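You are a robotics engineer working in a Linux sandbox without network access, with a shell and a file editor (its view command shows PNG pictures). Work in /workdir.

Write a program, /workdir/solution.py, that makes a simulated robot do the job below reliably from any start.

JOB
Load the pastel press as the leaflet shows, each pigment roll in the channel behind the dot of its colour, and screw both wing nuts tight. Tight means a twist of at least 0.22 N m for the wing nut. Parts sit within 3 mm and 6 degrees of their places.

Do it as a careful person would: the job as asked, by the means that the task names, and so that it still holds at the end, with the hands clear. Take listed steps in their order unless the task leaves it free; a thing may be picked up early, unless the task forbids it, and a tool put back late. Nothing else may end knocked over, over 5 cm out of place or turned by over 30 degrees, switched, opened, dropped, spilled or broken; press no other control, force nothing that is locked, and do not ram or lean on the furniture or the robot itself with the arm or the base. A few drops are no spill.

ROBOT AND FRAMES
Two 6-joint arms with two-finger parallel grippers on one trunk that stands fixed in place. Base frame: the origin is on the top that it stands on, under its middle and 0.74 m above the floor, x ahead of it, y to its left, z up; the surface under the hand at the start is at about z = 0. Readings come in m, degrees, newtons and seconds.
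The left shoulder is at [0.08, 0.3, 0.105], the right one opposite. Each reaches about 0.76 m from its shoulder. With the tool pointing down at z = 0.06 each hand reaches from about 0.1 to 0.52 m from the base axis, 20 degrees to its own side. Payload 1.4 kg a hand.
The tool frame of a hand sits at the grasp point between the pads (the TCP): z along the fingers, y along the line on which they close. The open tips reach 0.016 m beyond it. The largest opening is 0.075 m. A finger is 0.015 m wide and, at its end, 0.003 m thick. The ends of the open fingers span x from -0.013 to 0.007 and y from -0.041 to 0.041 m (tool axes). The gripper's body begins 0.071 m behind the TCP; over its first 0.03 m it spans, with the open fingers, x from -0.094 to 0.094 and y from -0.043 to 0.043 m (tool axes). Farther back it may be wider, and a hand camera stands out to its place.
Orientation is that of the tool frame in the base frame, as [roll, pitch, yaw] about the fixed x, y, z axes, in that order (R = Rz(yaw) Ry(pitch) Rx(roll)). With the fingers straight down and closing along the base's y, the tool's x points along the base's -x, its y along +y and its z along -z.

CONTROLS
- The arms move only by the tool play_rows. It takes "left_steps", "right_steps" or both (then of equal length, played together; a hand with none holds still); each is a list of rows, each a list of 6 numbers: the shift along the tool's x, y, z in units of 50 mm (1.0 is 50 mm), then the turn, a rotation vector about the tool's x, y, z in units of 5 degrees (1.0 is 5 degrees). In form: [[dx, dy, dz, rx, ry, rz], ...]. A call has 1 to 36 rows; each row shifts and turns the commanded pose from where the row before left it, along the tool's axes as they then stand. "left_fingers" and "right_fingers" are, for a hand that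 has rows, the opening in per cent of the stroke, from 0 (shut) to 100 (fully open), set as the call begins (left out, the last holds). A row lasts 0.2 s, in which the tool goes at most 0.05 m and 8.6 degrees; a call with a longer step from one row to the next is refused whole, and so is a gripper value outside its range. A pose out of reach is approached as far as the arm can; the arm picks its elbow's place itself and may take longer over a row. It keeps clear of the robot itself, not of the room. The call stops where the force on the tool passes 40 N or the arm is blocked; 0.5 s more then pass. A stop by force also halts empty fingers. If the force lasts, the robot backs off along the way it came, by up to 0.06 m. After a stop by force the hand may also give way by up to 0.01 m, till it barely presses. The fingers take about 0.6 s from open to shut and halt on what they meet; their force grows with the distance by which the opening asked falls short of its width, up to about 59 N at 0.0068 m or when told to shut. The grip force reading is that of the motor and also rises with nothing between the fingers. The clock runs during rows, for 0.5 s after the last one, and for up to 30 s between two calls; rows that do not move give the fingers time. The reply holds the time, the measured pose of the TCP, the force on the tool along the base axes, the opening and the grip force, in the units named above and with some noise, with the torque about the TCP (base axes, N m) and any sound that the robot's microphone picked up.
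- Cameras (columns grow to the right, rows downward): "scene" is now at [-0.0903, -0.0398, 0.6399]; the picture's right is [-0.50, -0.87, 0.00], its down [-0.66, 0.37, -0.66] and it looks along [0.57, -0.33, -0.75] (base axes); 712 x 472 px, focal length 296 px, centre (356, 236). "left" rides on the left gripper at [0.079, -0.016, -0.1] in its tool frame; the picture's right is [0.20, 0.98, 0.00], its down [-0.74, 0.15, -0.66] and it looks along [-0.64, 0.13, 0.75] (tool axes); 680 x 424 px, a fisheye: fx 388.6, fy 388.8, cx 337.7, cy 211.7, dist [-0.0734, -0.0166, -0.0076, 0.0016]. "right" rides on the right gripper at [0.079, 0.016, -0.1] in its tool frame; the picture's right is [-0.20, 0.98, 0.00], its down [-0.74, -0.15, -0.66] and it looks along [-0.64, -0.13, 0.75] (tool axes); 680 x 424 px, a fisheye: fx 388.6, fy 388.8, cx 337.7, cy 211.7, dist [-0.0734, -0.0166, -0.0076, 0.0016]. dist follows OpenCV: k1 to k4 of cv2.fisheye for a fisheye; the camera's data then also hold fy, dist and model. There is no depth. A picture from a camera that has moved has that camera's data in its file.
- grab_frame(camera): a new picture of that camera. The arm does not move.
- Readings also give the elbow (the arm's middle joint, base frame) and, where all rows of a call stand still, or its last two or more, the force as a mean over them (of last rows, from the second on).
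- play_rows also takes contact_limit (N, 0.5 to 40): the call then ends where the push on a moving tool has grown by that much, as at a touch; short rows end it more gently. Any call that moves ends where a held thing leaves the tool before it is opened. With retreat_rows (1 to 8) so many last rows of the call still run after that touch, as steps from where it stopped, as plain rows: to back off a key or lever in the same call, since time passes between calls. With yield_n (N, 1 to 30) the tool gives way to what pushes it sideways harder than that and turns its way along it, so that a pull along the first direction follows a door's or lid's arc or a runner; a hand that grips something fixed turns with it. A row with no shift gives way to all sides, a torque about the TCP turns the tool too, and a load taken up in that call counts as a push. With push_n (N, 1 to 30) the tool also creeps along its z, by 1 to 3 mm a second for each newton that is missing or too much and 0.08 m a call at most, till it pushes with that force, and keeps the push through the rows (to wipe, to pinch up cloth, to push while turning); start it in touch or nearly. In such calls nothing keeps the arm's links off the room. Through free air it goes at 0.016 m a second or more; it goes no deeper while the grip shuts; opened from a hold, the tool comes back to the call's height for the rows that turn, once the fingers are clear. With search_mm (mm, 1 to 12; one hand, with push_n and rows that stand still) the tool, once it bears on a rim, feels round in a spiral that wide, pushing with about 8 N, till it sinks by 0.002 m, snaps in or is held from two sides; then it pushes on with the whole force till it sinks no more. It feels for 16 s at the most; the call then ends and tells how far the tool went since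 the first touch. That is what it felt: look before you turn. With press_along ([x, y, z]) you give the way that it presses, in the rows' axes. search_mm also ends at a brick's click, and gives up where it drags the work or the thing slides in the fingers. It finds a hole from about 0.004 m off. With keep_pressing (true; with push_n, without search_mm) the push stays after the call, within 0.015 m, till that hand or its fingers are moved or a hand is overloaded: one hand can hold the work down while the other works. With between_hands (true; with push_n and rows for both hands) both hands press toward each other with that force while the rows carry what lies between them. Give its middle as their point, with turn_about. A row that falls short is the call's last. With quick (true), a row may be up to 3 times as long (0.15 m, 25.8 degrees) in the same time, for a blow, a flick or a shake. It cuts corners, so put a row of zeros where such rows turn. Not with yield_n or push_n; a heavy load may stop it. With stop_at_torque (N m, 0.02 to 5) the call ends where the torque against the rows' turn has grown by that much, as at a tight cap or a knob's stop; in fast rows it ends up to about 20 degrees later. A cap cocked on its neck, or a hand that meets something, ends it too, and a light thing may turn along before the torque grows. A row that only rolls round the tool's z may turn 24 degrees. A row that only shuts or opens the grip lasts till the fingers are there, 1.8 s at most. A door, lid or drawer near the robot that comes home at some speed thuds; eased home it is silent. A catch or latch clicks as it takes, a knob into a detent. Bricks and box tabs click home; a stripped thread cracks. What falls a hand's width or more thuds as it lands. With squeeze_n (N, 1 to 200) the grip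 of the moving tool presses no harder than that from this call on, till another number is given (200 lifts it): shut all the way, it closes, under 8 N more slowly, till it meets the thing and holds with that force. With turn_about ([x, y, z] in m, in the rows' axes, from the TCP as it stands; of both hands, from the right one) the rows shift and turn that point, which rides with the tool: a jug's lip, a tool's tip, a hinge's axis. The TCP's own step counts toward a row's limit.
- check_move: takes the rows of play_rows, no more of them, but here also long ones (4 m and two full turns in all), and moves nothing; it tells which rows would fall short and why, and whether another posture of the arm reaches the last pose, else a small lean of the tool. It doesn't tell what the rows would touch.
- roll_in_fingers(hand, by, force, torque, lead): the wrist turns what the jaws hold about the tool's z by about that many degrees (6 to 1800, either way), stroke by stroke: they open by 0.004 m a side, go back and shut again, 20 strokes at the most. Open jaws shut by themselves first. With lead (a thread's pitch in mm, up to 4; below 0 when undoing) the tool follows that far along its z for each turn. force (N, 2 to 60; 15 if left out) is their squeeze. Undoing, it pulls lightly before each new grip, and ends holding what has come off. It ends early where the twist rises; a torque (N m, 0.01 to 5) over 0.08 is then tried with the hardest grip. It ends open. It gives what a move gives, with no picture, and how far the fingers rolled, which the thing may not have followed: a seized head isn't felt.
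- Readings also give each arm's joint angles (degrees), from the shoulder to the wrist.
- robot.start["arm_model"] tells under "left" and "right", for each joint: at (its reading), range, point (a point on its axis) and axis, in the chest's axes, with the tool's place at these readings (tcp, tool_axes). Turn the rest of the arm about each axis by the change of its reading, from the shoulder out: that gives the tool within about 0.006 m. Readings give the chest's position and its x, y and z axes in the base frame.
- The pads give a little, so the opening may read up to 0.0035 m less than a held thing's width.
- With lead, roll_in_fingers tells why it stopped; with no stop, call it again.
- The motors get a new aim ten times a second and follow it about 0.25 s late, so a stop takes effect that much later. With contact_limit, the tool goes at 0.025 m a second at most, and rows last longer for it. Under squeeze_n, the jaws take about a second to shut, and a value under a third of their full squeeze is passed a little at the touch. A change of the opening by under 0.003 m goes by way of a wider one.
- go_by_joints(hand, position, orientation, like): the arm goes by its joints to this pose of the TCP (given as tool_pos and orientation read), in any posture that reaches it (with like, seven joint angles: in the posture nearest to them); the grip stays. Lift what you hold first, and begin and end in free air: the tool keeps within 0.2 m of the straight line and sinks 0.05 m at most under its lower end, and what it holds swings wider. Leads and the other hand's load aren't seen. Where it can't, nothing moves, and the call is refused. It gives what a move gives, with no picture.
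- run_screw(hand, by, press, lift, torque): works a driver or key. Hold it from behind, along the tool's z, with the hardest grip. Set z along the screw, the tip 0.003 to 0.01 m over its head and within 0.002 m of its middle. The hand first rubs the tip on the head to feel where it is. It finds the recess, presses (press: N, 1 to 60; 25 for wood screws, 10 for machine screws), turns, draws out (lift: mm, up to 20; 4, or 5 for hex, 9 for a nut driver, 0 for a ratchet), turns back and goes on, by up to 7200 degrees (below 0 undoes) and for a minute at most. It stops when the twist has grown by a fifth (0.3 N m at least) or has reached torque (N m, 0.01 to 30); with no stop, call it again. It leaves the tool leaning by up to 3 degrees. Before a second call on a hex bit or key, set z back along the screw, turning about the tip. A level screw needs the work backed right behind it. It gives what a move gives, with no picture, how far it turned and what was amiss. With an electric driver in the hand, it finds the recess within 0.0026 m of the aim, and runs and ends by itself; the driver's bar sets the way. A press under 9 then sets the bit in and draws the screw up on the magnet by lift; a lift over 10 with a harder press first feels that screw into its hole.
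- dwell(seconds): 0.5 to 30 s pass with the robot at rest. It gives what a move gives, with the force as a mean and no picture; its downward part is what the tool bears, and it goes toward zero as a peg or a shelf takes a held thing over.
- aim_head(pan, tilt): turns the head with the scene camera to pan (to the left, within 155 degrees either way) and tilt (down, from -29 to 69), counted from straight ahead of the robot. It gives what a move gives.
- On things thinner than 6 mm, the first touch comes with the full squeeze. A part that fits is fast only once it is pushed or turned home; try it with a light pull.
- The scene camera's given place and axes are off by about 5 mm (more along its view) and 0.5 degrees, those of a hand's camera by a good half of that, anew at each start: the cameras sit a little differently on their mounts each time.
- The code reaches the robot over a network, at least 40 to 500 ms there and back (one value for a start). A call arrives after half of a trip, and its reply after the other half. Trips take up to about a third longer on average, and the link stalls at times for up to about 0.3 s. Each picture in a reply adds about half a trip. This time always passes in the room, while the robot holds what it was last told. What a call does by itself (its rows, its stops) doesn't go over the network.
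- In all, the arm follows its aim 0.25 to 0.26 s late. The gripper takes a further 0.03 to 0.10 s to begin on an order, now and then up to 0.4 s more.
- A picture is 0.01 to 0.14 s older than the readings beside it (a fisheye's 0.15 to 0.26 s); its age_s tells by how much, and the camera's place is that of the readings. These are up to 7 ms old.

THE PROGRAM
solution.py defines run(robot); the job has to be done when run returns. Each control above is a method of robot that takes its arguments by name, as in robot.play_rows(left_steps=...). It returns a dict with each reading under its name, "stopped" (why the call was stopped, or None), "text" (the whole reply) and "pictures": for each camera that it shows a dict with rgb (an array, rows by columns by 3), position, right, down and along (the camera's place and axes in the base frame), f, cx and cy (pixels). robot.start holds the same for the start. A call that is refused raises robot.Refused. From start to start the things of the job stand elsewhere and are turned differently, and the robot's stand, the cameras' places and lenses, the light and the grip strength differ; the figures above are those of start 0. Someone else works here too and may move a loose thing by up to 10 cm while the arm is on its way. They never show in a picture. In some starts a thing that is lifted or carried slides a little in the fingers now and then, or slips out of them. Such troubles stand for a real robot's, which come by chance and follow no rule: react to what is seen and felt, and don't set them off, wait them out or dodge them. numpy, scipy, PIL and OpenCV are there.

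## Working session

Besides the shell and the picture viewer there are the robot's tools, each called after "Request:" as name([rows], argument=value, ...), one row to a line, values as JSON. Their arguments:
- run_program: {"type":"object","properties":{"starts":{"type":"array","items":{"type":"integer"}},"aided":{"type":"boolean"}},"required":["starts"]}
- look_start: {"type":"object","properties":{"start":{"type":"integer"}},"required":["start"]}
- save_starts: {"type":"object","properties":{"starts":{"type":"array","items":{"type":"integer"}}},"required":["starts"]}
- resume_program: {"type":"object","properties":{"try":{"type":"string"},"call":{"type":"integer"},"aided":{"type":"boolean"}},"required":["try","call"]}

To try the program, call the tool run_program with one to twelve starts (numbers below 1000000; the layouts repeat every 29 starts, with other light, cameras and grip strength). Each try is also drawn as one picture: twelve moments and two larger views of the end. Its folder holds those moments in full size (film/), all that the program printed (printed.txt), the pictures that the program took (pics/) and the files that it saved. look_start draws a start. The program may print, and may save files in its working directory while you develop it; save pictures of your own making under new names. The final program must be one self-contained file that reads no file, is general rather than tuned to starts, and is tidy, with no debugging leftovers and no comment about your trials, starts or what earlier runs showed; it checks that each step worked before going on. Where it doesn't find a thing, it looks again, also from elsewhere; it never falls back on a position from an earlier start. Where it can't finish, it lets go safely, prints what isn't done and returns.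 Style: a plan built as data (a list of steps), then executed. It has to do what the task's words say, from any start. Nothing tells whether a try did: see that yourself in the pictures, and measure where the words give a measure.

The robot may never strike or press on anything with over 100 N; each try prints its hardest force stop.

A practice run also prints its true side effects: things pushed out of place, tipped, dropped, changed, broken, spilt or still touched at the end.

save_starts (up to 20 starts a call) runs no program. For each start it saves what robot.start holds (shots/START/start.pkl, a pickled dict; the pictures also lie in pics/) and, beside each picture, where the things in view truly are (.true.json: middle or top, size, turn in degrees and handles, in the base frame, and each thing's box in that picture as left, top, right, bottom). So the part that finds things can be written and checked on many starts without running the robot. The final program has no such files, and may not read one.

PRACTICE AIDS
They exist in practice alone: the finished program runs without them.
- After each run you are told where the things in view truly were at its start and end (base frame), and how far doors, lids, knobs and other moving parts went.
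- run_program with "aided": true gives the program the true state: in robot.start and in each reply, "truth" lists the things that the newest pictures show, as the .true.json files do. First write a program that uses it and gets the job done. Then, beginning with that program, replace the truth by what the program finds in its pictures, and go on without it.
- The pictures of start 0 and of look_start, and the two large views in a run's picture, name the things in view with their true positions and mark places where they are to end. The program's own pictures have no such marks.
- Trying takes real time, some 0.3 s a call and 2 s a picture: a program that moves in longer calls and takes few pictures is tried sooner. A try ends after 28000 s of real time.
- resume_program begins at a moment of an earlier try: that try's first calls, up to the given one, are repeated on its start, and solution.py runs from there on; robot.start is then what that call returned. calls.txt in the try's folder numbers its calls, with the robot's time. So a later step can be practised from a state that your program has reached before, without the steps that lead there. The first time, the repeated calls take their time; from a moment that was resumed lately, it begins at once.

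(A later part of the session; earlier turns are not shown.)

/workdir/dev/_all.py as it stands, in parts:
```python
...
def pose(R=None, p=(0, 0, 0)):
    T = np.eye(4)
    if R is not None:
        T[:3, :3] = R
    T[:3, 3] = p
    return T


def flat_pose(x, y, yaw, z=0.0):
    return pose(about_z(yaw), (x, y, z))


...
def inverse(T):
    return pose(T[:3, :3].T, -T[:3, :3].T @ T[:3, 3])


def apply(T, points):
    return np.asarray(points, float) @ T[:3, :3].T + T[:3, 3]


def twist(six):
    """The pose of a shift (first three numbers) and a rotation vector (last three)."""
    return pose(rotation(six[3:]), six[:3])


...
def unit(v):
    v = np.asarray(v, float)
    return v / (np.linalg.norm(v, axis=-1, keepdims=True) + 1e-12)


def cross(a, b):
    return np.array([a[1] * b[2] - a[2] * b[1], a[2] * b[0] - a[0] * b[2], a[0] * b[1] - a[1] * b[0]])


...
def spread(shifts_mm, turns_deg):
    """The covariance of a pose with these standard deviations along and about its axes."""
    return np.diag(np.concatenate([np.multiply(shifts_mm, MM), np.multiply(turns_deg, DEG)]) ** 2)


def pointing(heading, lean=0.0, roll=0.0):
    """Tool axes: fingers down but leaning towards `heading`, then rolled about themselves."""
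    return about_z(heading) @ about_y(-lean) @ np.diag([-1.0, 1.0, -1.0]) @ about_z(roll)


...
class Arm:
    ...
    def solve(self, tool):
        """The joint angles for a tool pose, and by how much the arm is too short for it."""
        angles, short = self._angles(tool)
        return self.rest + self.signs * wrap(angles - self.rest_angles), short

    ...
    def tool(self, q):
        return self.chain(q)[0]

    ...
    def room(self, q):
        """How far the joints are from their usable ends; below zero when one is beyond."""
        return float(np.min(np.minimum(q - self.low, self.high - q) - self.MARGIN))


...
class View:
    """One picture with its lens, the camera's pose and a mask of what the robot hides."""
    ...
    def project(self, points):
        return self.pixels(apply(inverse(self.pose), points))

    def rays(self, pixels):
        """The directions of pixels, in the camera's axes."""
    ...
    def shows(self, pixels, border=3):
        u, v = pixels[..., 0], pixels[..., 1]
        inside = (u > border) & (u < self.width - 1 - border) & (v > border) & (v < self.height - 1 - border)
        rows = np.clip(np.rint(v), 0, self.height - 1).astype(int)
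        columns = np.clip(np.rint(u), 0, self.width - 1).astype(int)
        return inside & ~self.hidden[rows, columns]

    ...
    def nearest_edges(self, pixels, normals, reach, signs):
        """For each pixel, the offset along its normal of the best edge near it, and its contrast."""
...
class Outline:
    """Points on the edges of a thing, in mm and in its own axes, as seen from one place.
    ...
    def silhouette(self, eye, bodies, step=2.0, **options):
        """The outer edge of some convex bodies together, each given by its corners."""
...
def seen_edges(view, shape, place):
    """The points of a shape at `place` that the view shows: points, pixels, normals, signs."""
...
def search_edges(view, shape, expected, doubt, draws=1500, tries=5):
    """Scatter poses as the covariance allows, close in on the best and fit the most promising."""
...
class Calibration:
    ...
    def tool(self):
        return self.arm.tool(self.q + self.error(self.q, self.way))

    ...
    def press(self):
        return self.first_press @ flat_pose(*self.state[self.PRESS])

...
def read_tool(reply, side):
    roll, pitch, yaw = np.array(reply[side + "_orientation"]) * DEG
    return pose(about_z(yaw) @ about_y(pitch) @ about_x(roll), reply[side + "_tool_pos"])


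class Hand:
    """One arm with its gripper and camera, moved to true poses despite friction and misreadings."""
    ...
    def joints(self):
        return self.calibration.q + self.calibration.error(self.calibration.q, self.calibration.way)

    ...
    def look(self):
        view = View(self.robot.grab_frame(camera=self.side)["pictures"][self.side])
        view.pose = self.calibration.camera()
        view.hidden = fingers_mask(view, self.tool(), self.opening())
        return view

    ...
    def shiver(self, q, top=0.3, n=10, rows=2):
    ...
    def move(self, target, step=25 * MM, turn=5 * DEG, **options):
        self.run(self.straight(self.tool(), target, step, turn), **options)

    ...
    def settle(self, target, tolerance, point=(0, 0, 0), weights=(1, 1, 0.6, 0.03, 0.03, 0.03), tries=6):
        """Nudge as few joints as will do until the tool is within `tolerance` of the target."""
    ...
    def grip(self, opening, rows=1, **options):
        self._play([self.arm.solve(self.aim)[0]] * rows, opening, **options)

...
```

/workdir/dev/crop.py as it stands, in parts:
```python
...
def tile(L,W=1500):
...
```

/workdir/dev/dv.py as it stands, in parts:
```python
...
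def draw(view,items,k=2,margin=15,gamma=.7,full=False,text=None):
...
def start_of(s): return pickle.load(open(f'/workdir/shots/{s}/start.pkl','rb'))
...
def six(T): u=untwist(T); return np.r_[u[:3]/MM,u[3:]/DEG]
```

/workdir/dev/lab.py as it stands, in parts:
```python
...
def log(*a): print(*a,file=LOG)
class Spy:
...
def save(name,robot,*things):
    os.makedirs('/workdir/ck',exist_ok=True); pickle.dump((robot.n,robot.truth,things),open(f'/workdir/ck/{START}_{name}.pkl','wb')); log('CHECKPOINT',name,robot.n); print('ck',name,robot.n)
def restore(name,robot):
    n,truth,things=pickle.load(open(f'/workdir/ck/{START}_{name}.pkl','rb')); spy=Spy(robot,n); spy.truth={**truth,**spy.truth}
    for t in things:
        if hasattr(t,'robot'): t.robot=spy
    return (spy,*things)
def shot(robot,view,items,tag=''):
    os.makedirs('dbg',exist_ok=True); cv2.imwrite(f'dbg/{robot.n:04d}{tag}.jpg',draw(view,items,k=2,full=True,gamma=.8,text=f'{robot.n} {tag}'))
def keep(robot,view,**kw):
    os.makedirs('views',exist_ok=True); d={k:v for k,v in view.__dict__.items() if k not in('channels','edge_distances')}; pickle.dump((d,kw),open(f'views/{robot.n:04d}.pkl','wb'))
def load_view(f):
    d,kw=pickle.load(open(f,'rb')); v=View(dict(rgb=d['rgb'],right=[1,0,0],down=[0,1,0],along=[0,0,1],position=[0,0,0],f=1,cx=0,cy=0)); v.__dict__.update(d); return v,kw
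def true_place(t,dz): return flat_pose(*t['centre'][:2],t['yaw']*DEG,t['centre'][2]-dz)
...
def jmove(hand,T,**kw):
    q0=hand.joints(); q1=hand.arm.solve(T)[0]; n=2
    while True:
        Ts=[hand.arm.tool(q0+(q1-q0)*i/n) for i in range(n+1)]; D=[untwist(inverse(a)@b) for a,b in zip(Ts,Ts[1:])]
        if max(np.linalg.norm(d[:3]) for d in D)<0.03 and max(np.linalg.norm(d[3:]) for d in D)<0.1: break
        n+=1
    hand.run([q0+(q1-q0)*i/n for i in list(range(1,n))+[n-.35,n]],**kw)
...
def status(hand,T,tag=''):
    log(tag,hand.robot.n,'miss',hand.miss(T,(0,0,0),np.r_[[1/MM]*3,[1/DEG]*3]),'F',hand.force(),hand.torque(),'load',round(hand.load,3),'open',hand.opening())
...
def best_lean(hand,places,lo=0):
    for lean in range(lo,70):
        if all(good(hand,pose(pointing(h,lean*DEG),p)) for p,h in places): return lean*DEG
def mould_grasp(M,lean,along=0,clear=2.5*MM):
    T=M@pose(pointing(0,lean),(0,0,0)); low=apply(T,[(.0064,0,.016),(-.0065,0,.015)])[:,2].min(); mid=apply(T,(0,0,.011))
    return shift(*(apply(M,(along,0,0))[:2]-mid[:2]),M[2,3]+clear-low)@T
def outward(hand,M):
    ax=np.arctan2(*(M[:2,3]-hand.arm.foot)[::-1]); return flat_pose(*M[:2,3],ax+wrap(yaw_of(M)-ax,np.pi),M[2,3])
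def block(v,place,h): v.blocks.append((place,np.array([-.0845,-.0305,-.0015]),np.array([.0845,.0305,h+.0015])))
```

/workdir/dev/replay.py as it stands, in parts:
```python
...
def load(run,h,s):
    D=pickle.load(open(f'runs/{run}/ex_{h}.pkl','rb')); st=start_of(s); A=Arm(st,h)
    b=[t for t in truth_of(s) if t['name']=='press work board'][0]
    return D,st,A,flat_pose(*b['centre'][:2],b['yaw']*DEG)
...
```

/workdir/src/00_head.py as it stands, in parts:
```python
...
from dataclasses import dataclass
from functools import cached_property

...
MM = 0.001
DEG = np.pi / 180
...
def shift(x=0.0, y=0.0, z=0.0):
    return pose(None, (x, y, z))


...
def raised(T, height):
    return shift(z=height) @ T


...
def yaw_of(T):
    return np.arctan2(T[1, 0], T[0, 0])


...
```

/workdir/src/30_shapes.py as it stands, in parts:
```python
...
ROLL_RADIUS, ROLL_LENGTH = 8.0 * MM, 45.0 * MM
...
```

View /workdir/v/a.png

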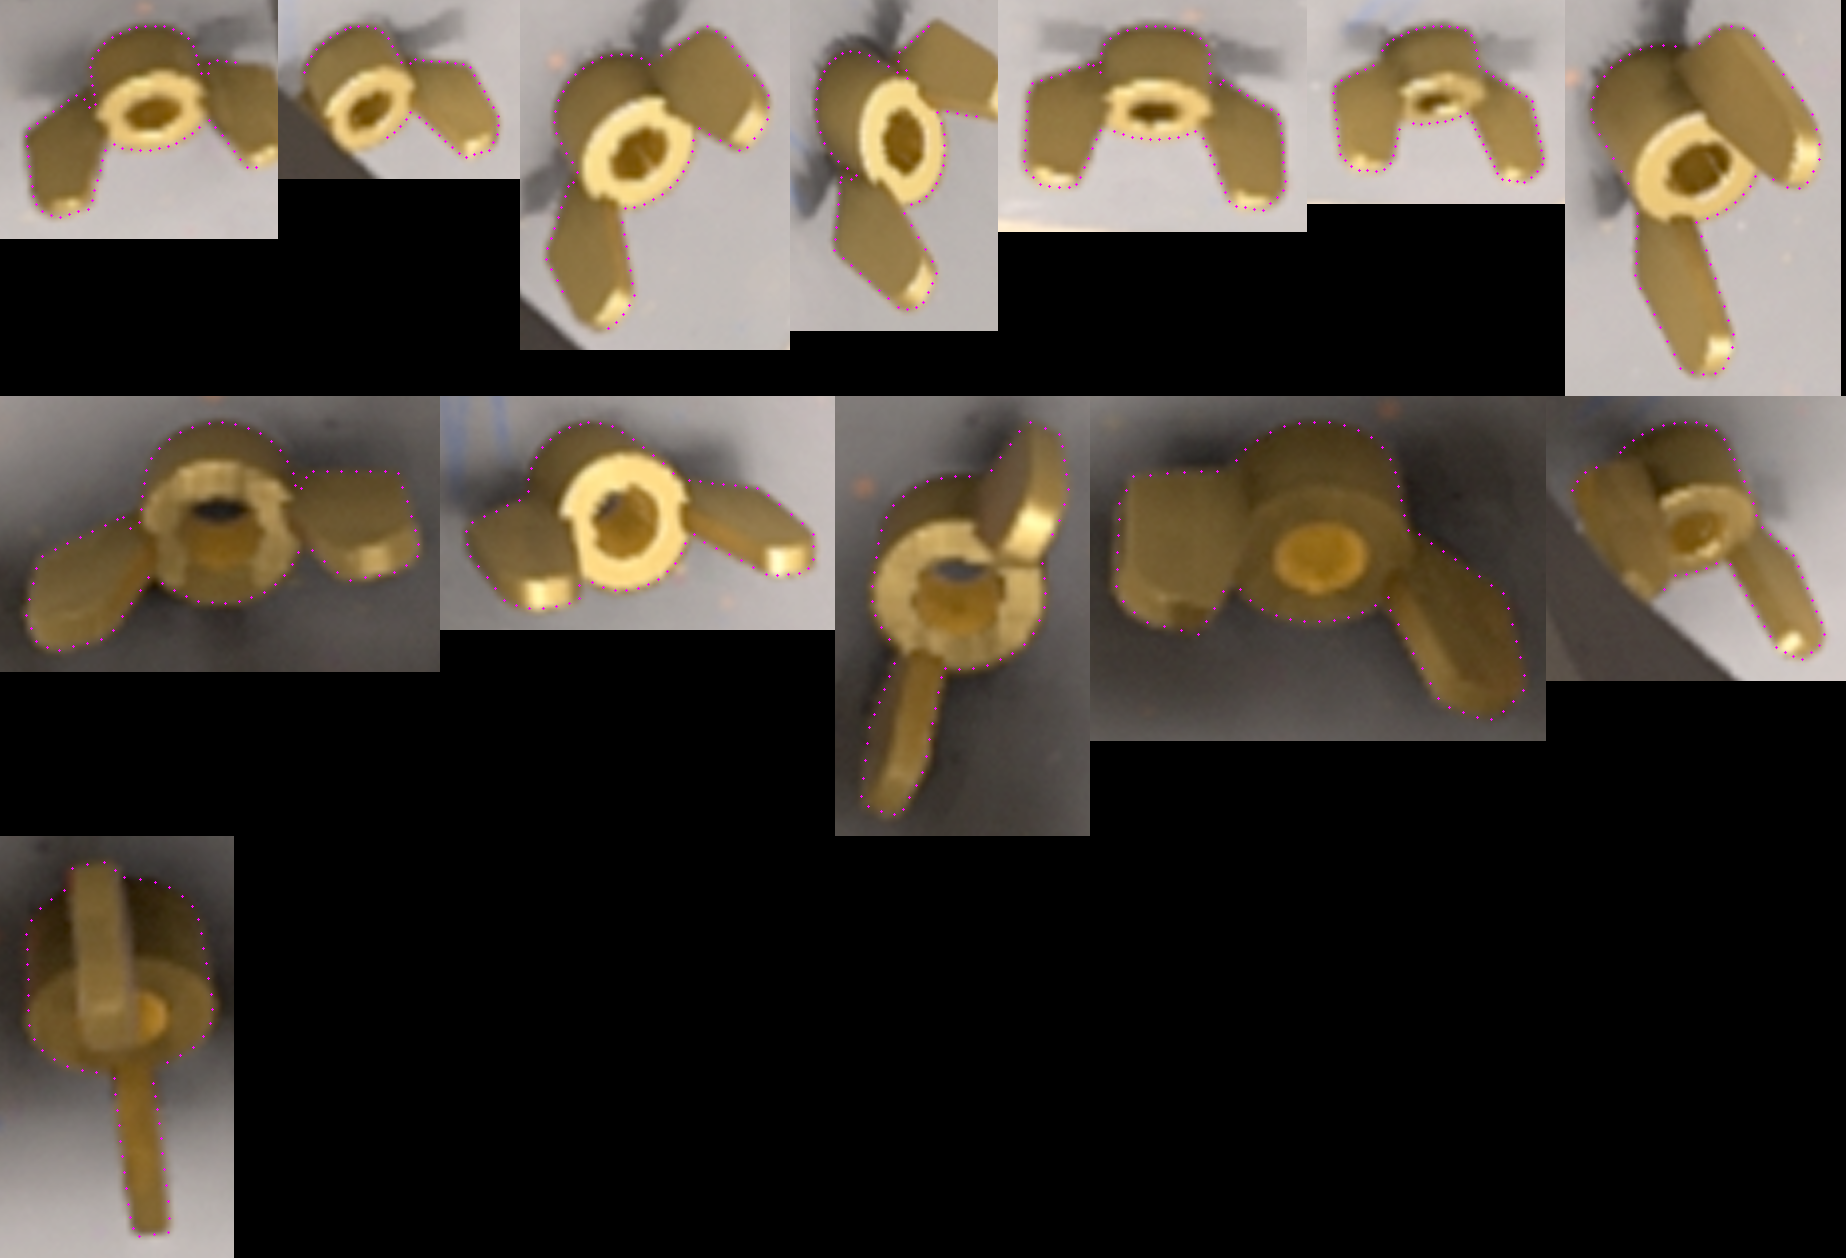

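```bash
cd /workdir; cat >> src/30_shapes.py <<'E'
def ring(radius, z):
    angles = np.arange(24) * np.pi / 12
    return np.stack([radius * np.cos(angles), radius * np.sin(angles), np.full(24, z)], 1)


WING = np.array([(x, y, z) for x, z in ((7, 2.2), (20.4, 9.4), (20.5, 22.3), (17.9, 24.9), (12.5, 24.6), (7, 10))
                 for y in (-1.8, 1.8)])
NUT_BODIES = [np.vstack([ring(8.8, 0), ring(8.8, 10.9)]), WING, WING * (-1, 1, 1)]
ROLL_BODY = np.vstack([ring(ROLL_RADIUS / MM, end * ROLL_LENGTH / MM / 2) for end in (-1, 1)])[:, [0, 2, 1]]


def nut_outline(eye):
    outline = Outline()
    outline.silhouette(eye, NUT_BODIES, 1.5, inside=(0, 0, 1))
    return outline


def roll_outline(colour):
    def shape(eye):
        outline = Outline()
        outline.silhouette(eye, [ROLL_BODY], 2.0, inside={"red": (0, 1, 0), "yellow": (0, -0.3, 1), "blue": (0, -0.3, -1)}[colour])
        return outline
    return shape


E
cat > dev/a.py <<'E'
from lab import *
L=[]
for f in sorted(glob.glob('/workdir/runs/010_start37/views/*.pkl')):
    v,kw=load_view(f); D=kw['press']@inverse(flat_pose(.45,-.257,135*DEG))
    for col,c in [('red',(.281,-.136)),('blue',(.242,-.098)),('yellow',(.203,-.059))]:
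        T=D@flat_pose(*c,135*DEG,.026); px=v.project(T[:3,3])
        if not v.shows(px,25): continue
        fit=search_edges(v,roll_outline(col),T,spread([5,5,3],[1,1,5]),1500)
        print(f[-8:],c,round(fit.share,2),fit.count,six(inverse(T)@fit.place))
        L.append(draw(v,[(roll_outline(col),fit.place)],k=3,margin=10))
cv2.imwrite('/workdir/v/a.png',tile(L,1900))
E
python dev/a.py
cat > solution.py <<'E'
import sys; sys.path.insert(0,'/workdir/dev')
from lab import *
def run(robot):
    robot=Spy(robot); L=Hand(robot,'left',np.eye(4)); R=Hand(robot,'right',np.eye(4))
    jmove(R,pose(pointing(0),(.38,-.28,.2))); jmove(L,pose(pointing(0),(.38,.28,.2)))
    out=[]
    jmove(L,pose(pointing(-90*DEG,40*DEG),(.33,.17,.2)))
    for h,lean,roll in [(0,0,0),(90,0,0),(-90,0,0),(0,45,0)]:
        jmove(R,pose(pointing(h*DEG,lean*DEG,roll*DEG),(.33,-.08,.15)))
        for c in ('left','scene'):
            p=robot.grab_frame(camera=c)['pictures'][c]; out.append((c,p,read_tool(R.reply,'right'),R.calibration.q))
    pickle.dump(out,open('hand.pkl','wb'))
E
python - <<'E'
import sys; sys.path.insert(0,'/workdir/dev')
from lab import *
s=start_of(8); a=Arm(s,'left'); b=Arm(s,'right')
print(a.low/DEG,a.high/DEG,a.points,a.axes,a.wrist)
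q,sh=a.solve(pose(pointing(-90*DEG,40*DEG),(.33,.17,.2))); print(q/DEG,sh,a.room(q))
for h,lean,roll in [(0,0,0),(90,0,0),(-90,0,0),(0,45,0)]:
    q,sh=b.solve(pose(pointing(h*DEG,lean*DEG,roll*DEG),(.33,-.08,.15))); print(q/DEG,sh,b.room(q))
E
```

```text
0100.pkl (0.281, -0.136) 0.82 59 [ 1.9   0.11 -2.46  0.72  0.12  0.1 ]
0100.pkl (0.242, -0.098) 0.84 59 [ 4.23  0.18 -1.68  0.72  0.23  0.63]
0100.pkl (0.203, -0.059) 0.84 60 [ 6.83 -0.1  -2.58 -0.    0.02  0.57]
0103.pkl (0.281, -0.136) 0.76 61 [ 1.69  1.79 -0.13 -0.21  0.08  0.58]
0106.pkl (0.281, -0.136) 0.74 56 [ 3.64 -0.33 -0.88  2.    0.08  1.26]
0106.pkl (0.242, -0.098) 0.74 40 [ 5.23 -0.32 -0.22  1.48  0.2   3.16]
0106.pkl (0.203, -0.059) 0.5 56 [ 8.11 -0.64 -0.55  0.35  0.02  1.79]
0109.pkl (0.281, -0.136) 0.66 61 [ 2.63  1.85  1.39 -1.12 -0.05  2.7 ]
0115.pkl (0.281, -0.136) 0.59 59 [-1.1   5.41 -3.57 -0.41 -0.02  0.81]
0121.pkl (0.281, -0.136) 0.76 55 [-3.98  7.92 -2.77 -0.71 -0.06  1.52]
0121.pkl (0.242, -0.098) 0.8 45 [ 5.62  0.31  3.7  -0.3   0.04  0.76]
[-148.  -88.    2.  -88.    2. -118.] [173. 118. 175.  88. 178. 118.] [[0.06 0.3  0.06]
 [0.08 0.3  0.11]
 [0.19 0.3  0.34]
 [0.44 0.3  0.35]
 [0.48 0.3  0.28]
 [0.44 0.3  0.25]] [[ 0.    0.   -1.  ]
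 [ 0.01  1.    0.  ]
 [ 0.01  1.    0.  ]
 [ 0.01  1.    0.  ]
 [ 1.   -0.01 -0.02]
 [ 0.02  0.01  1.  ]] [-0.04 -0.   -0.17]
[ 11.92  -0.39  90.5   80.06  51.03 -74.6 ] 0.0 0.08613319838442253
[35.   26.   66.83 87.19 90.   34.99] 0.0 -0.0381554249914932
[ 44.35  24.48  69.04  86.5   90.   -45.65] 0.0 -0.026106262653581444
[ 33.07  11.2   86.6   82.21  90.   123.07] 0.0 -0.14088152088725375
[ 50.14  -5.57 110.89  42.04 122.88  40.26] 0.0 0.7498527954849005
```

View /workdir/v/a.png

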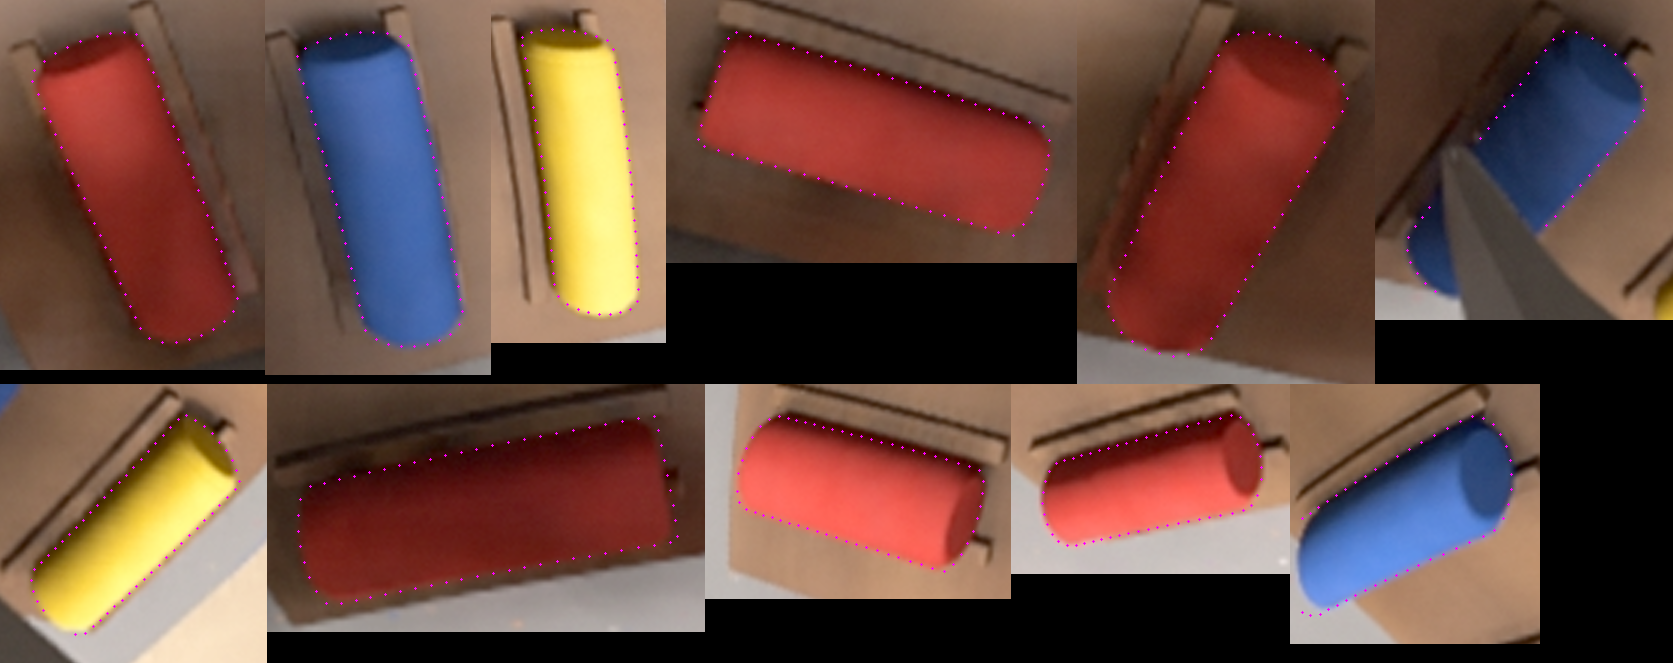

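```bash
cd /workdir; cat > dev/a.py <<'E'
from lab import *
G=dict(r=8.,re=7.,l=22.5,lc=21.5)
def bodies(g): return [np.vstack([ring(r,e*l) for e in (-1,1) for r,l in((g['r'],g['lc']),(g['re'],g['l']))])[:,[0,2,1]]]
def shape(g,col):
    def f(eye):
        o=Outline(); o.silhouette(eye,bodies(g),1.5,inside={"red": (0, 1, 0), "yellow": (0, -0.3, 1), "blue": (0, -0.3, -1)}[col]); return o
    return f
items=[]
for f in sorted(glob.glob('/workdir/runs/010_start37/views/*.pkl')):
    v,kw=load_view(f); D=kw['press']@inverse(flat_pose(.45,-.257,135*DEG))
    for col,c in [('red',(.281,-.136)),('blue',(.242,-.098)),('yellow',(.203,-.059))]:
        T=D@flat_pose(*c,135*DEG,.026); px=v.project(T[:3,3])
        if not v.shows(px,25): continue
        fit=search_edges(v,shape(G,col),T,spread([5,5,.5],[1,1,5]),1500)
        items.append([v,fit.place,col])
def sd(v,T,B,q):
    out=[]
    for b in B:
        p=v.project(apply(T,np.vstack([b+(b*(1,-1,1)-b)*k/8 for k in range(5)])*MM)); 
        rel=inverse(v.pose)@T; c=apply(rel,b*MM); w=unit(rel[:3,3]); e1=unit(np.cross(w,[0,1,0])); e2=np.cross(w,e1); fl=lambda c:390*(c@np.array([e1,e2]).T)/(c@w)[:,None]
        p=fl(c); qq=fl(v.rays(q)); p=p[cv2.convexHull(p.astype(np.float32),clockwise=True,returnPoints=False).ravel()]
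        a=unit(np.roll(p,-1,0)-p); to=qq[:,None]-p; out.append((a[:,0]*to[...,1]-a[:,1]*to[...,0]).max(1))
    return np.min(out,0)
keys=list(G); S=np.r_[MM,MM,MM,DEG,DEG,DEG]
for it in range(3):
    obs=[]
    for v,T,col in items:
        P,px,n,sg=seen_edges(v,shape(G,col),T); off,c=v.nearest_edges(px,n,4 if it<1 else 3,sg); obs.append((px+off[:,None]*n)[c>.03])
    def f(x):
        g={k:G[k]+x[i] for i,k in enumerate(keys)}; B=bodies(g); r=[x[:len(keys)]*.3,[(g['l']-22.5)*10]]
        for j,((v,T,col),q) in enumerate(zip(items,obs)):
            T2=T@twist(x[len(keys)+6*j:][:6]*S); r+=[sd(v,T2,B,q),[(T2[2,3]-.026)/MM*.3,T2[2,0]/DEG,T2[2,1]/DEG]]
        return np.concatenate(r)
    s=least_squares(f,np.zeros(len(keys)+6*len(items)),loss='soft_l1',f_scale=.5,max_nfev=10)
    for i,k in enumerate(keys): G[k]+=s.x[i]
    for j,i in enumerate(items): i[1]=i[1]@twist(s.x[len(keys)+6*j:][:6]*S)
    print({k:round(float(G[k]),2) for k in keys},np.median(np.abs(s.fun)))
for v,T,c in items: print(c,six(T))
E
python dev/a.py; sed -i 's/(.33,-.08,.15)/(.31,-.1,.12)/; s/(-90,0,0)/(-75,0,0)/;s/(.38,-.28,.2)/(.38,-.28,.14)/;s/(.38,.28,.2)/(.38,.28,.14)/' solution.py
```

```text
{'r': 7.9, 're': 6.53, 'l': 22.54, 'lc': 20.44} 0.20879656933253954
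{'r': 7.9, 're': 6.44, 'l': 22.55, 'lc': 20.44} 0.20230365103443937
{'r': 7.89, 're': 6.43, 'l': 22.55, 'lc': 20.46} 0.20530701922836592
red [ 273.24 -139.47   27.42    0.05    0.03  134.85]
blue [ 233.81 -100.63   28.     -0.02   -0.01  135.14]
yellow [194.39 -59.84  26.45  -0.71  -1.67 134.33]
red [ 273.35 -139.63   27.23   -0.27   -0.46  135.31]
red [ 273.04 -140.29   28.65    0.21    0.67  135.22]
blue [ 234.38 -102.37   29.42    0.5     1.55  136.88]
yellow [194.46 -59.52  27.48  -0.16  -0.17 135.94]
red [ 272.18 -139.06   28.1     0.24    0.09  135.48]
red [ 273.49 -144.66   22.53    3.17    6.32  130.57]
red [ 273.51 -147.3    23.87    1.11    2.62  131.31]
blue [235.11 -94.94  30.91  -1.36  -2.89 137.27]
```

Request:
run_program(starts=[37], aided=true)

```text
start 37: the program ran to its end; ended at 32 s after 15 calls; force stops 0; side effects: none; picture: runs/011_start37/film.png
truly, at the start (base frame, m): lower mould middle [0.582, -0.196, 0.019], turned 139.0 degrees; steel-backed upper mould middle [0.598, -0.443, 0.02], turned -45.0 degrees; blue pigment roll middle [0.242, -0.098, 0.026], turned 135.0 degrees; yellow pigment roll middle [0.203, -0.059, 0.026], turned 135.0 degrees; red pigment roll middle [0.281, -0.136, 0.026], turned 135.0 degrees; wing nut middle [0.351, -0.045, 0.023], turned 135.0 degrees; wing nut middle [0.291, 0.016, 0.023], turned 135.0 degrees; press bed middle [0.455, -0.252, 0.042], turned 135.0 degrees; press work board middle [0.45, -0.257, 0.011], turned 135.0 degrees; leaflet middle [0.317, -0.535, 0.133], turned 139.0 degrees
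truly, at the end (base frame, m): lower mould middle [0.582, -0.196, 0.019], turned 139.0 degrees; steel-backed upper mould middle [0.598, -0.443, 0.02], turned -45.0 degrees; blue pigment roll middle [0.242, -0.098, 0.026], turned 135.0 degrees; yellow pigment roll middle [0.203, -0.059, 0.026], turned 135.0 degrees; red pigment roll middle [0.281, -0.136, 0.026], turned 135.0 degrees; wing nut middle [0.351, -0.045, 0.023], turned 135.0 degrees; wing nut middle [0.291, 0.016, 0.023], turned 135.0 degrees; press work board middle [0.45, -0.257, 0.011], turned 135.0 degrees; press bed middle [0.455, -0.252, 0.042], turned 135.0 degrees; leaflet middle [0.317, -0.535, 0.133], turned 139.0 degrees
```

```bash
cd /workdir; python - <<'E'
s=open('src/30_shapes.py').read()
s=s.replace('''ROLL_BODY = np.vstack([ring(ROLL_RADIUS / MM, end * ROLL_LENGTH / MM / 2) for end in (-1, 1)])[:, [0, 2, 1]]''','''ROLL_BODY = np.vstack([ring(6.5, -22.5), ring(7.9, -20.5), ring(7.9, 20.5), ring(6.5, 22.5)])[:, [0, 2, 1]]''')
open('src/30_shapes.py','w').write(s)
E
cat > dev/a.py <<'E'
from lab import *
out=pickle.load(open('/workdir/runs/011_start37/hand.pkl','rb')); L=[]
for c,p,T,q in out:
    v=View(p); k=2 if c=='left' else 4
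    im=cv2.resize((255*(v.rgb[...,::-1]/255.)**.55).astype(np.uint8),None,fx=k,fy=k,interpolation=cv2.INTER_CUBIC)
    G=np.array([(x,y,z) for x in range(-100,101,50) for y in (0,) for z in range(0,-201,-50)]+[(0,y,z) for y in (-50,50) for z in range(0,-201,-50)])
    uv=v.project(apply(T,G*MM))
    for g,u in zip(G,uv): cv2.circle(im,tuple(((u+.5)*k).astype(int)),2,(0,255,0) if g[1]==0 else (255,0,255),-1)
    lo=np.clip(uv.min(0)-15,0,[v.width,v.height])*k; hi=np.clip(uv.max(0)+15,0,[v.width,v.height])*k
    L.append(im[int(lo[1]):int(hi[1]),int(lo[0]):int(hi[0])])
cv2.imwrite('/workdir/v/a.png',tile(L[::2]+L[1::2],1900))
E
python dev/a.py
```

```text
(no output)
```

View /workdir/v/a.png

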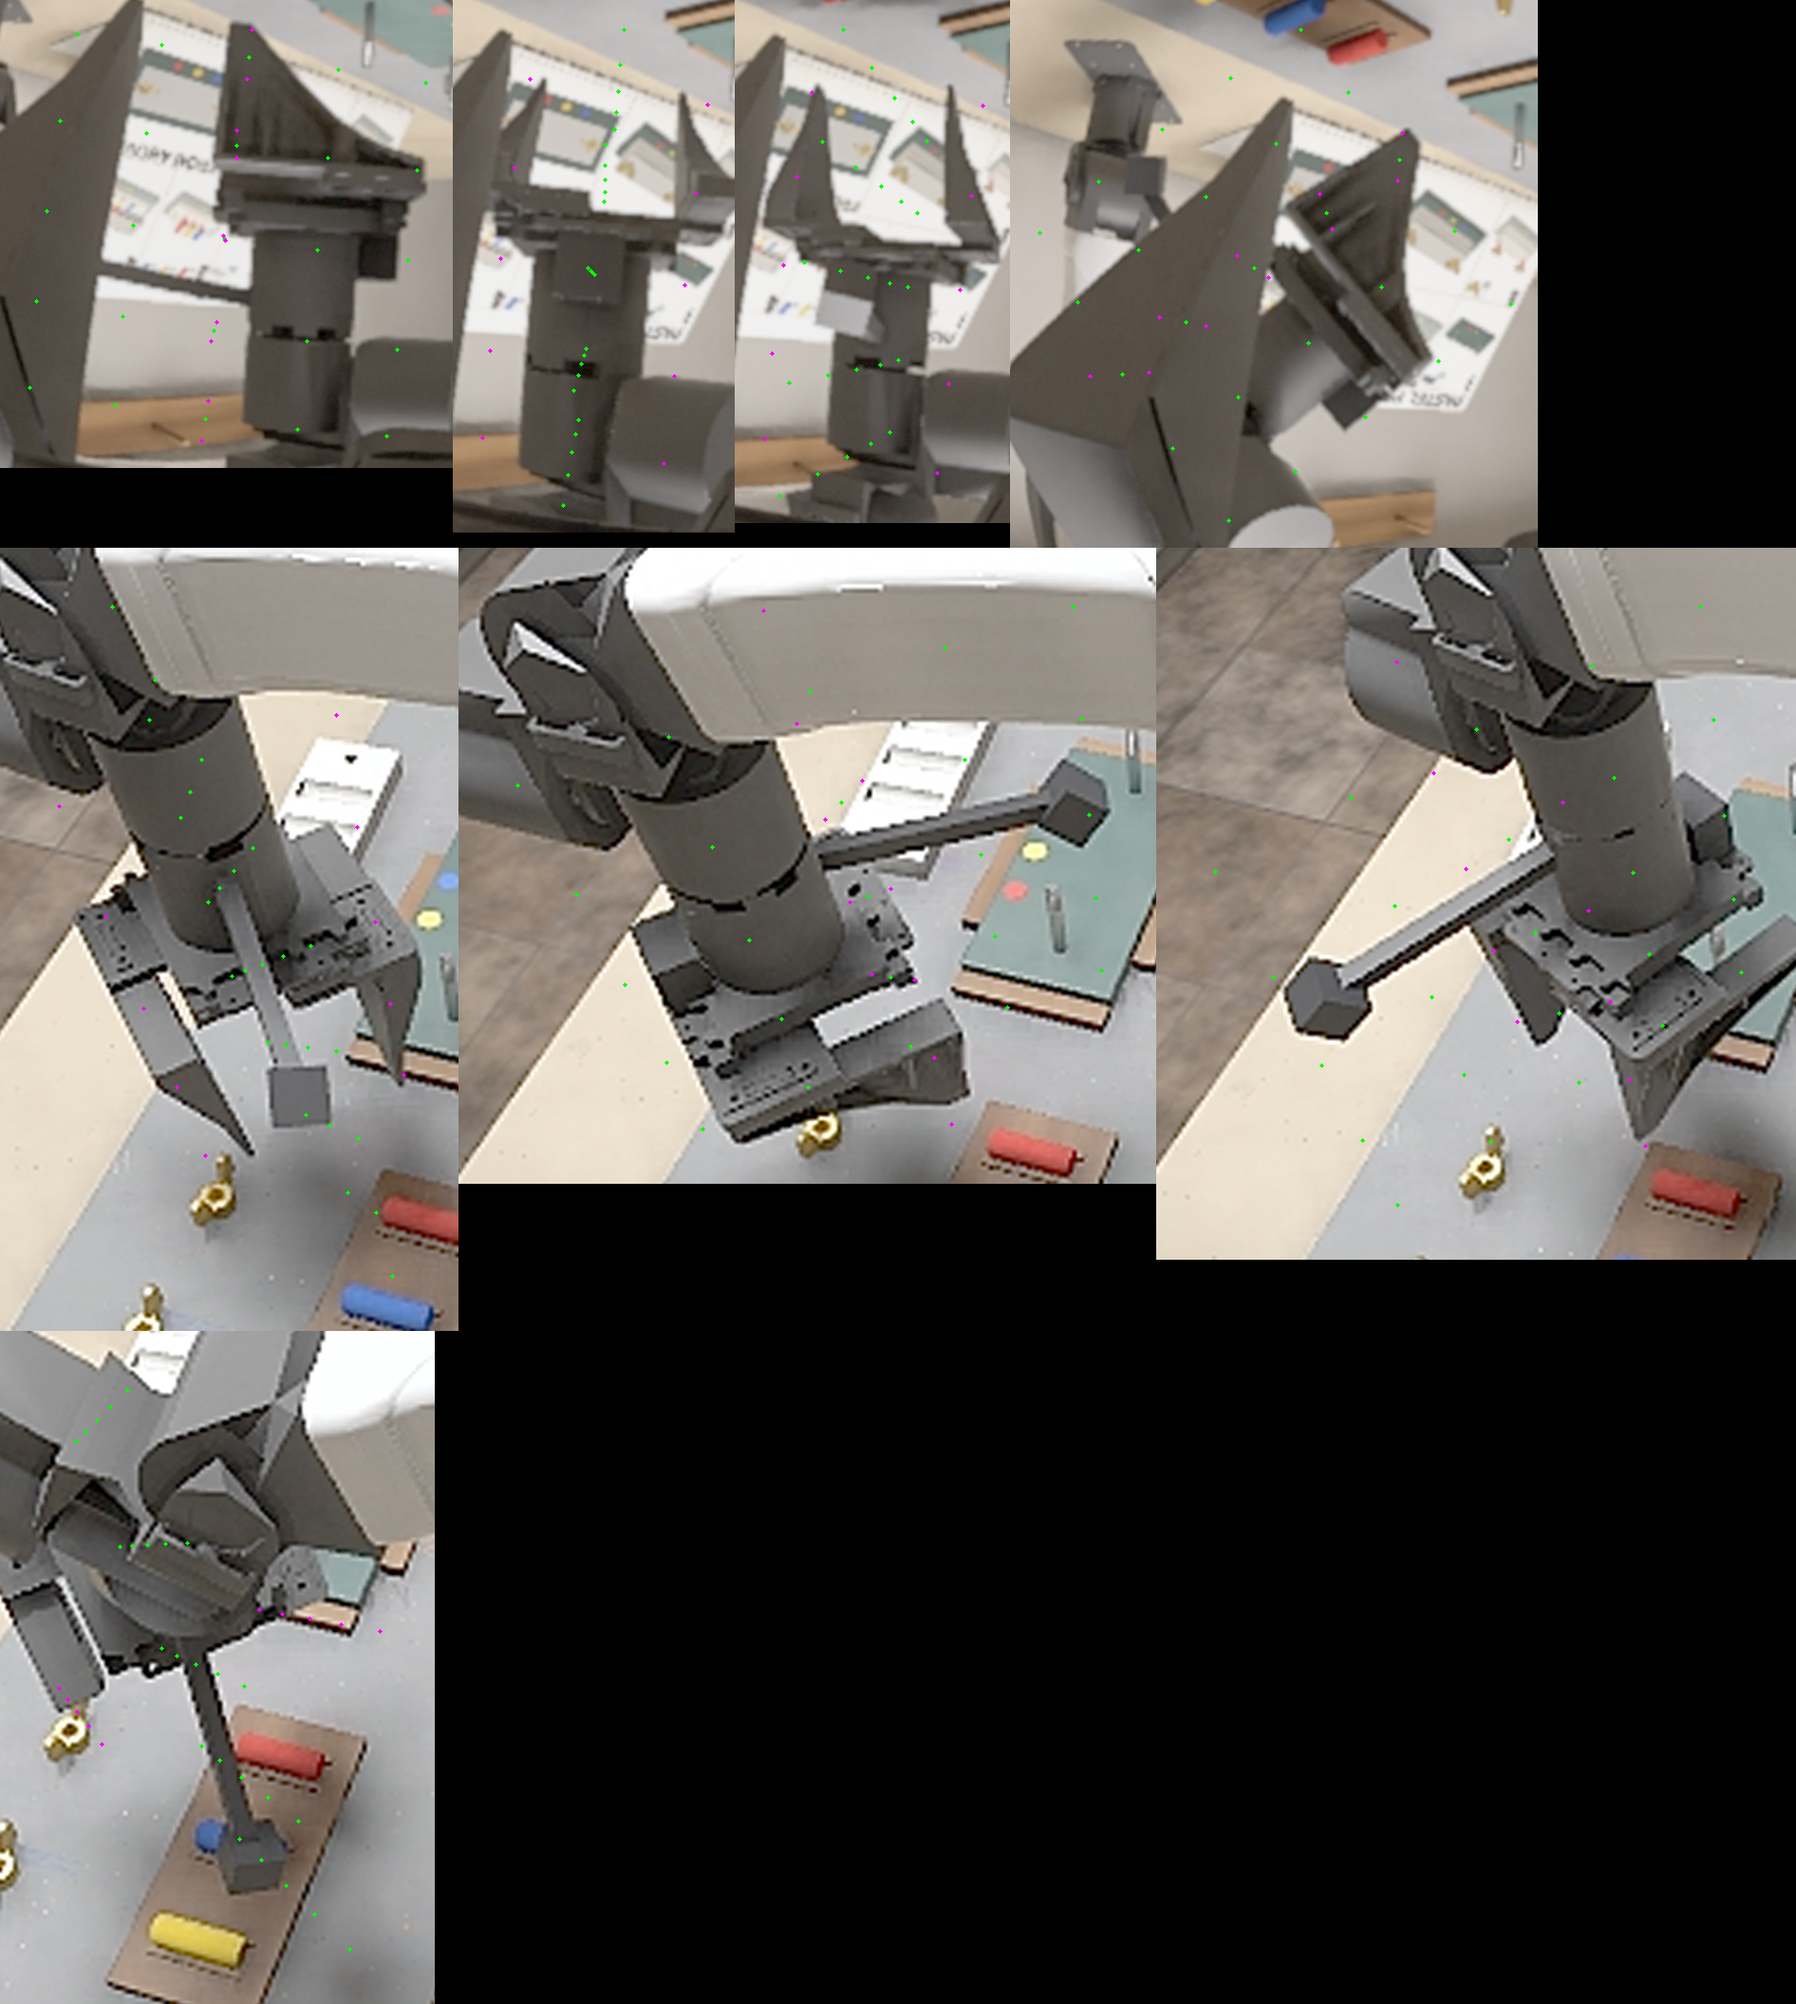

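```bash
cd /workdir; cat > src/45_room.py <<'E'
# ---------------------------------------------------------------------------------- clearances

def balls(a, b, radius):
    """A row of touching balls from one point to another: x, y, z and radius of each."""
    count = 2 + int(np.linalg.norm(np.subtract(b, a)) / (1.5 * radius))
    return np.column_stack([np.linspace(a, b, count), np.full(count, radius)])


@cache
def hand_balls(side, opening_mm):
    """The gripper and its camera as balls in the tool's axes."""
    camera = (86, 17 if side == "right" else -17, -108)
    parts = [balls((-15, 0, -125), camera, 8), [(*camera, 18)], balls((-44, 0, -105), (-44, 0, -175), 32)]
    parts += [balls((-8, y, -76), (-82, y, -76), 15) for y in (-29, 0, 29)]
    for z, back, radius in ((13.5, -6.5, 2), (9, -11, 2.2), (3, -16, 2.6), (-4, -22, 3), (-12, -30, 4),
                            (-22, -38, 6), (-33, -52, 8), (-45, -80, 11), (-58, -100, 13)):
        for y in (opening_mm / 2 + radius, -opening_mm / 2 - radius):
            parts.append(balls((6.4 - radius, y, z), (back + radius, y, z), radius))
    return np.vstack(parts) * MM


def box_planes(place, low, high):
    normals = np.vstack([np.eye(3), -np.eye(3)]) @ place[:3, :3].T
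    return np.column_stack([normals, -normals @ place[:3, 3] - np.concatenate([high, np.negative(low)])])


def distances(planes, spheres):
    """How far each solid, given by six planes, is at least from the nearest of some balls."""
    return ((planes[..., :3] @ spheres[:, :3].T + planes[..., 3:]).max(-2) - spheres[:, 3]).min(-1)


E
sed -i 's/from functools import cached_property/from functools import cache, cached_property/' src/00_head.py
cat >> dev/lab.py <<'E'
def arrive(hand,T,tol=.6*MM,point=(0,0,0),W=(1,1,.5,.03,.03,.03)):
    hand.shiver(hand.arm.solve(T)[0],.4,10,2); return hand.settle(T,tol,point,W,3)
def tip_pose(heading,lean,p,point=(0,0,.011)):
    T=pose(pointing(heading,lean)); T[:3,3]=np.array(p)-T[:3,:3]@point; return T
def find(robot,hand,shape,T,D,tag='',draws=1500,v=None):
    v=v or hand.look(); f=search_edges(v,shape,T,D,draws); log('find',tag,robot.n,round(f.share,2),f.count,six(inverse(T)@f.place)); shot(robot,v,[(shape,f.place)],tag); return f.place
E
cat > solution.py <<'E'
import sys; sys.path.insert(0,'/workdir/dev')
from lab import *
def run(robot):
    robot,hand=restore('lower',robot); C=hand.calibration
    B=flat_pose(.45,-.257,135*DEG)
    def est(t,dz): return C.press()@inverse(B)@true_place(t,dz)
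    M=outward(hand,C.press())@shift(z=.024)
    for colour,x in (('blue',-1),('yellow',0),('red',1)):
        shape=roll_outline(colour); R=outward(hand,est(robot.truth[colour+' pigment roll'][0],0))
        def grasp(R): return tip_pose(yaw_of(R),best_lean(hand,[(R[:3,3]+(0,0,z),yaw_of(R)) for z in (.01,.06)]),R[:3,3],(0,0,.014))
        jmove(hand,raised(grasp(R),.09)); hand.move(raised(grasp(R),.035)); R=find(robot,hand,shape,R,spread([6,6,2],[1,1,5]),'roll')
        hand.move(raised(grasp(R),.015)); R=find(robot,hand,shape,R,spread([2,2,1.5],[1,1,2]),'roll2'); G=grasp(R)
        hand.move(raised(G,.003),step=5*MM); arrive(hand,G,1*MM); status(hand,G,'at roll')
        hand.grip(0,6,squeeze_n=10); status(hand,G,'gripped'); log(hand.reply['right_gripper_force'])
        held=inverse(hand.tool())@R; held[1,3]=0
        hand.move(raised(hand.tool(),.08)); held=inverse(hand.tool())@find(robot,hand,shape,hand.tool()@held,spread([2,.3,2],[2,.5,2]),'held',300); log('held',six(held))
        def slot(): return outward(hand,C.press()@shift(x*CHANNEL_PITCH,0,.042))
        lean=best_lean(hand,[(slot()[:3,3]+(0,0,z),yaw_of(slot())) for z in (.0,.06)]); log('lean',lean/DEG)
        def at(z): return tip_pose(yaw_of(slot()),lean,slot()[:3,3]+(0,0,z),held[:3,3])
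        jmove(hand,at(.06)); v=hand.look(); block(v,M,.018); log('fix',hand.fix(v)); v.blocks=[]; M=find(robot,hand,lower_outline,M,spread([2,2,1],[1,1,1]),'mould',300,v); log(six(inverse(C.press())@M))
        hand.move(at(.016),step=8*MM); v=hand.look(); block(v,M,.018); log('fix',hand.fix(v)); v.blocks=[]; M=find(robot,hand,lower_outline,M,spread([2,2,1],[1,1,1]),'mould',300,v); log(six(inverse(C.press())@M))
        h2=inverse(hand.tool())@find(robot,hand,shape,hand.tool()@held,spread([2,.3,2],[2,.5,2]),'held',300,v); log('held',six(h2)); held=h2
        arrive(hand,at(.009),.7*MM,held[:3,3]); status(hand,at(.009),'above')
        for z in (.003,-.002,-.006): hand.move(at(z),step=2*MM,free=False); status(hand,at(z),f'down {z}')
        hand.run([hand.joints()],free=False); hand.grip(.06,3,squeeze_n=200); hand.move(raised(hand.tool(),.04),step=8*MM); hand.grip(.075)
        v=hand.look(); block(v,M,.018); log('fix',hand.fix(v)); v.blocks=[]; R=find(robot,hand,shape,slot(),spread([2,2,3],[2,1,2]),'laid',600,v); keep(robot,v,press=C.press())
        hand.move(raised(hand.tool(),.03))
    save('rolls',robot,hand)
    U=outward(hand,est(robot.truth['steel-backed upper mould'][0],.01))
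    lean=best_lean(hand,[(apply(U,(-.03,0,z)),yaw_of(U)) for z in (.01,.07)]); log('lean',lean/DEG)
    G=mould_grasp(U,lean,-.03); hand.move(raised(hand.tool(),.03)); jmove(hand,raised(G,.10)); 
    for up in (.10,.06,.03):
        hand.move(raised(mould_grasp(U,lean,-.03),up)); v=hand.look(); U=find(robot,hand,upper_outline,U,spread([5,5,3],[1,1,3]),'upper',1500,v); keep(robot,v,U=U)
    save('upper_hover',robot,hand,U,lean)
E
```

```text
(no output)
```

Request:
resume_program(try="010_start37", call=97, aided=true)

```text
start 37: the program ran to its end; ended at 419 s after 87 calls; force stops 0; side effects: none; picture: runs/012_start37/film.png
truly, at the start (base frame, m): lower mould middle [0.582, -0.196, 0.019], turned 139.0 degrees; steel-backed upper mould middle [0.598, -0.443, 0.02], turned -45.0 degrees; blue pigment roll middle [0.242, -0.098, 0.026], turned 135.0 degrees; yellow pigment roll middle [0.203, -0.059, 0.026], turned 135.0 degrees; red pigment roll middle [0.281, -0.136, 0.026], turned 135.0 degrees; wing nut middle [0.351, -0.045, 0.023], turned 135.0 degrees; wing nut middle [0.291, 0.016, 0.023], turned 135.0 degrees; press bed middle [0.455, -0.252, 0.042], turned 135.0 degrees; press work board middle [0.45, -0.257, 0.011], turned 135.0 degrees; leaflet middle [0.317, -0.535, 0.133], turned 139.0 degrees
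truly, at the end (base frame, m): lower mould middle [0.45, -0.257, 0.033], turned 135.0 degrees; steel-backed upper mould middle [0.598, -0.443, 0.02], turned -45.0 degrees; blue pigment roll middle [0.475, -0.281, 0.042], turned -45.0 degrees; yellow pigment roll middle [0.45, -0.258, 0.042], turned -45.0 degrees; red pigment roll middle [0.427, -0.232, 0.042], turned 135.0 degrees; wing nut middle [0.351, -0.045, 0.023], turned 135.0 degrees; wing nut middle [0.291, 0.016, 0.023], turned 135.0 degrees; press bed middle [0.455, -0.252, 0.042], turned 135.0 degrees; press work board middle [0.45, -0.257, 0.011], turned 135.0 degrees; leaflet middle [0.317, -0.535, 0.133], turned 139.0 degrees
ck rolls 176
ck upper_hover 184
```

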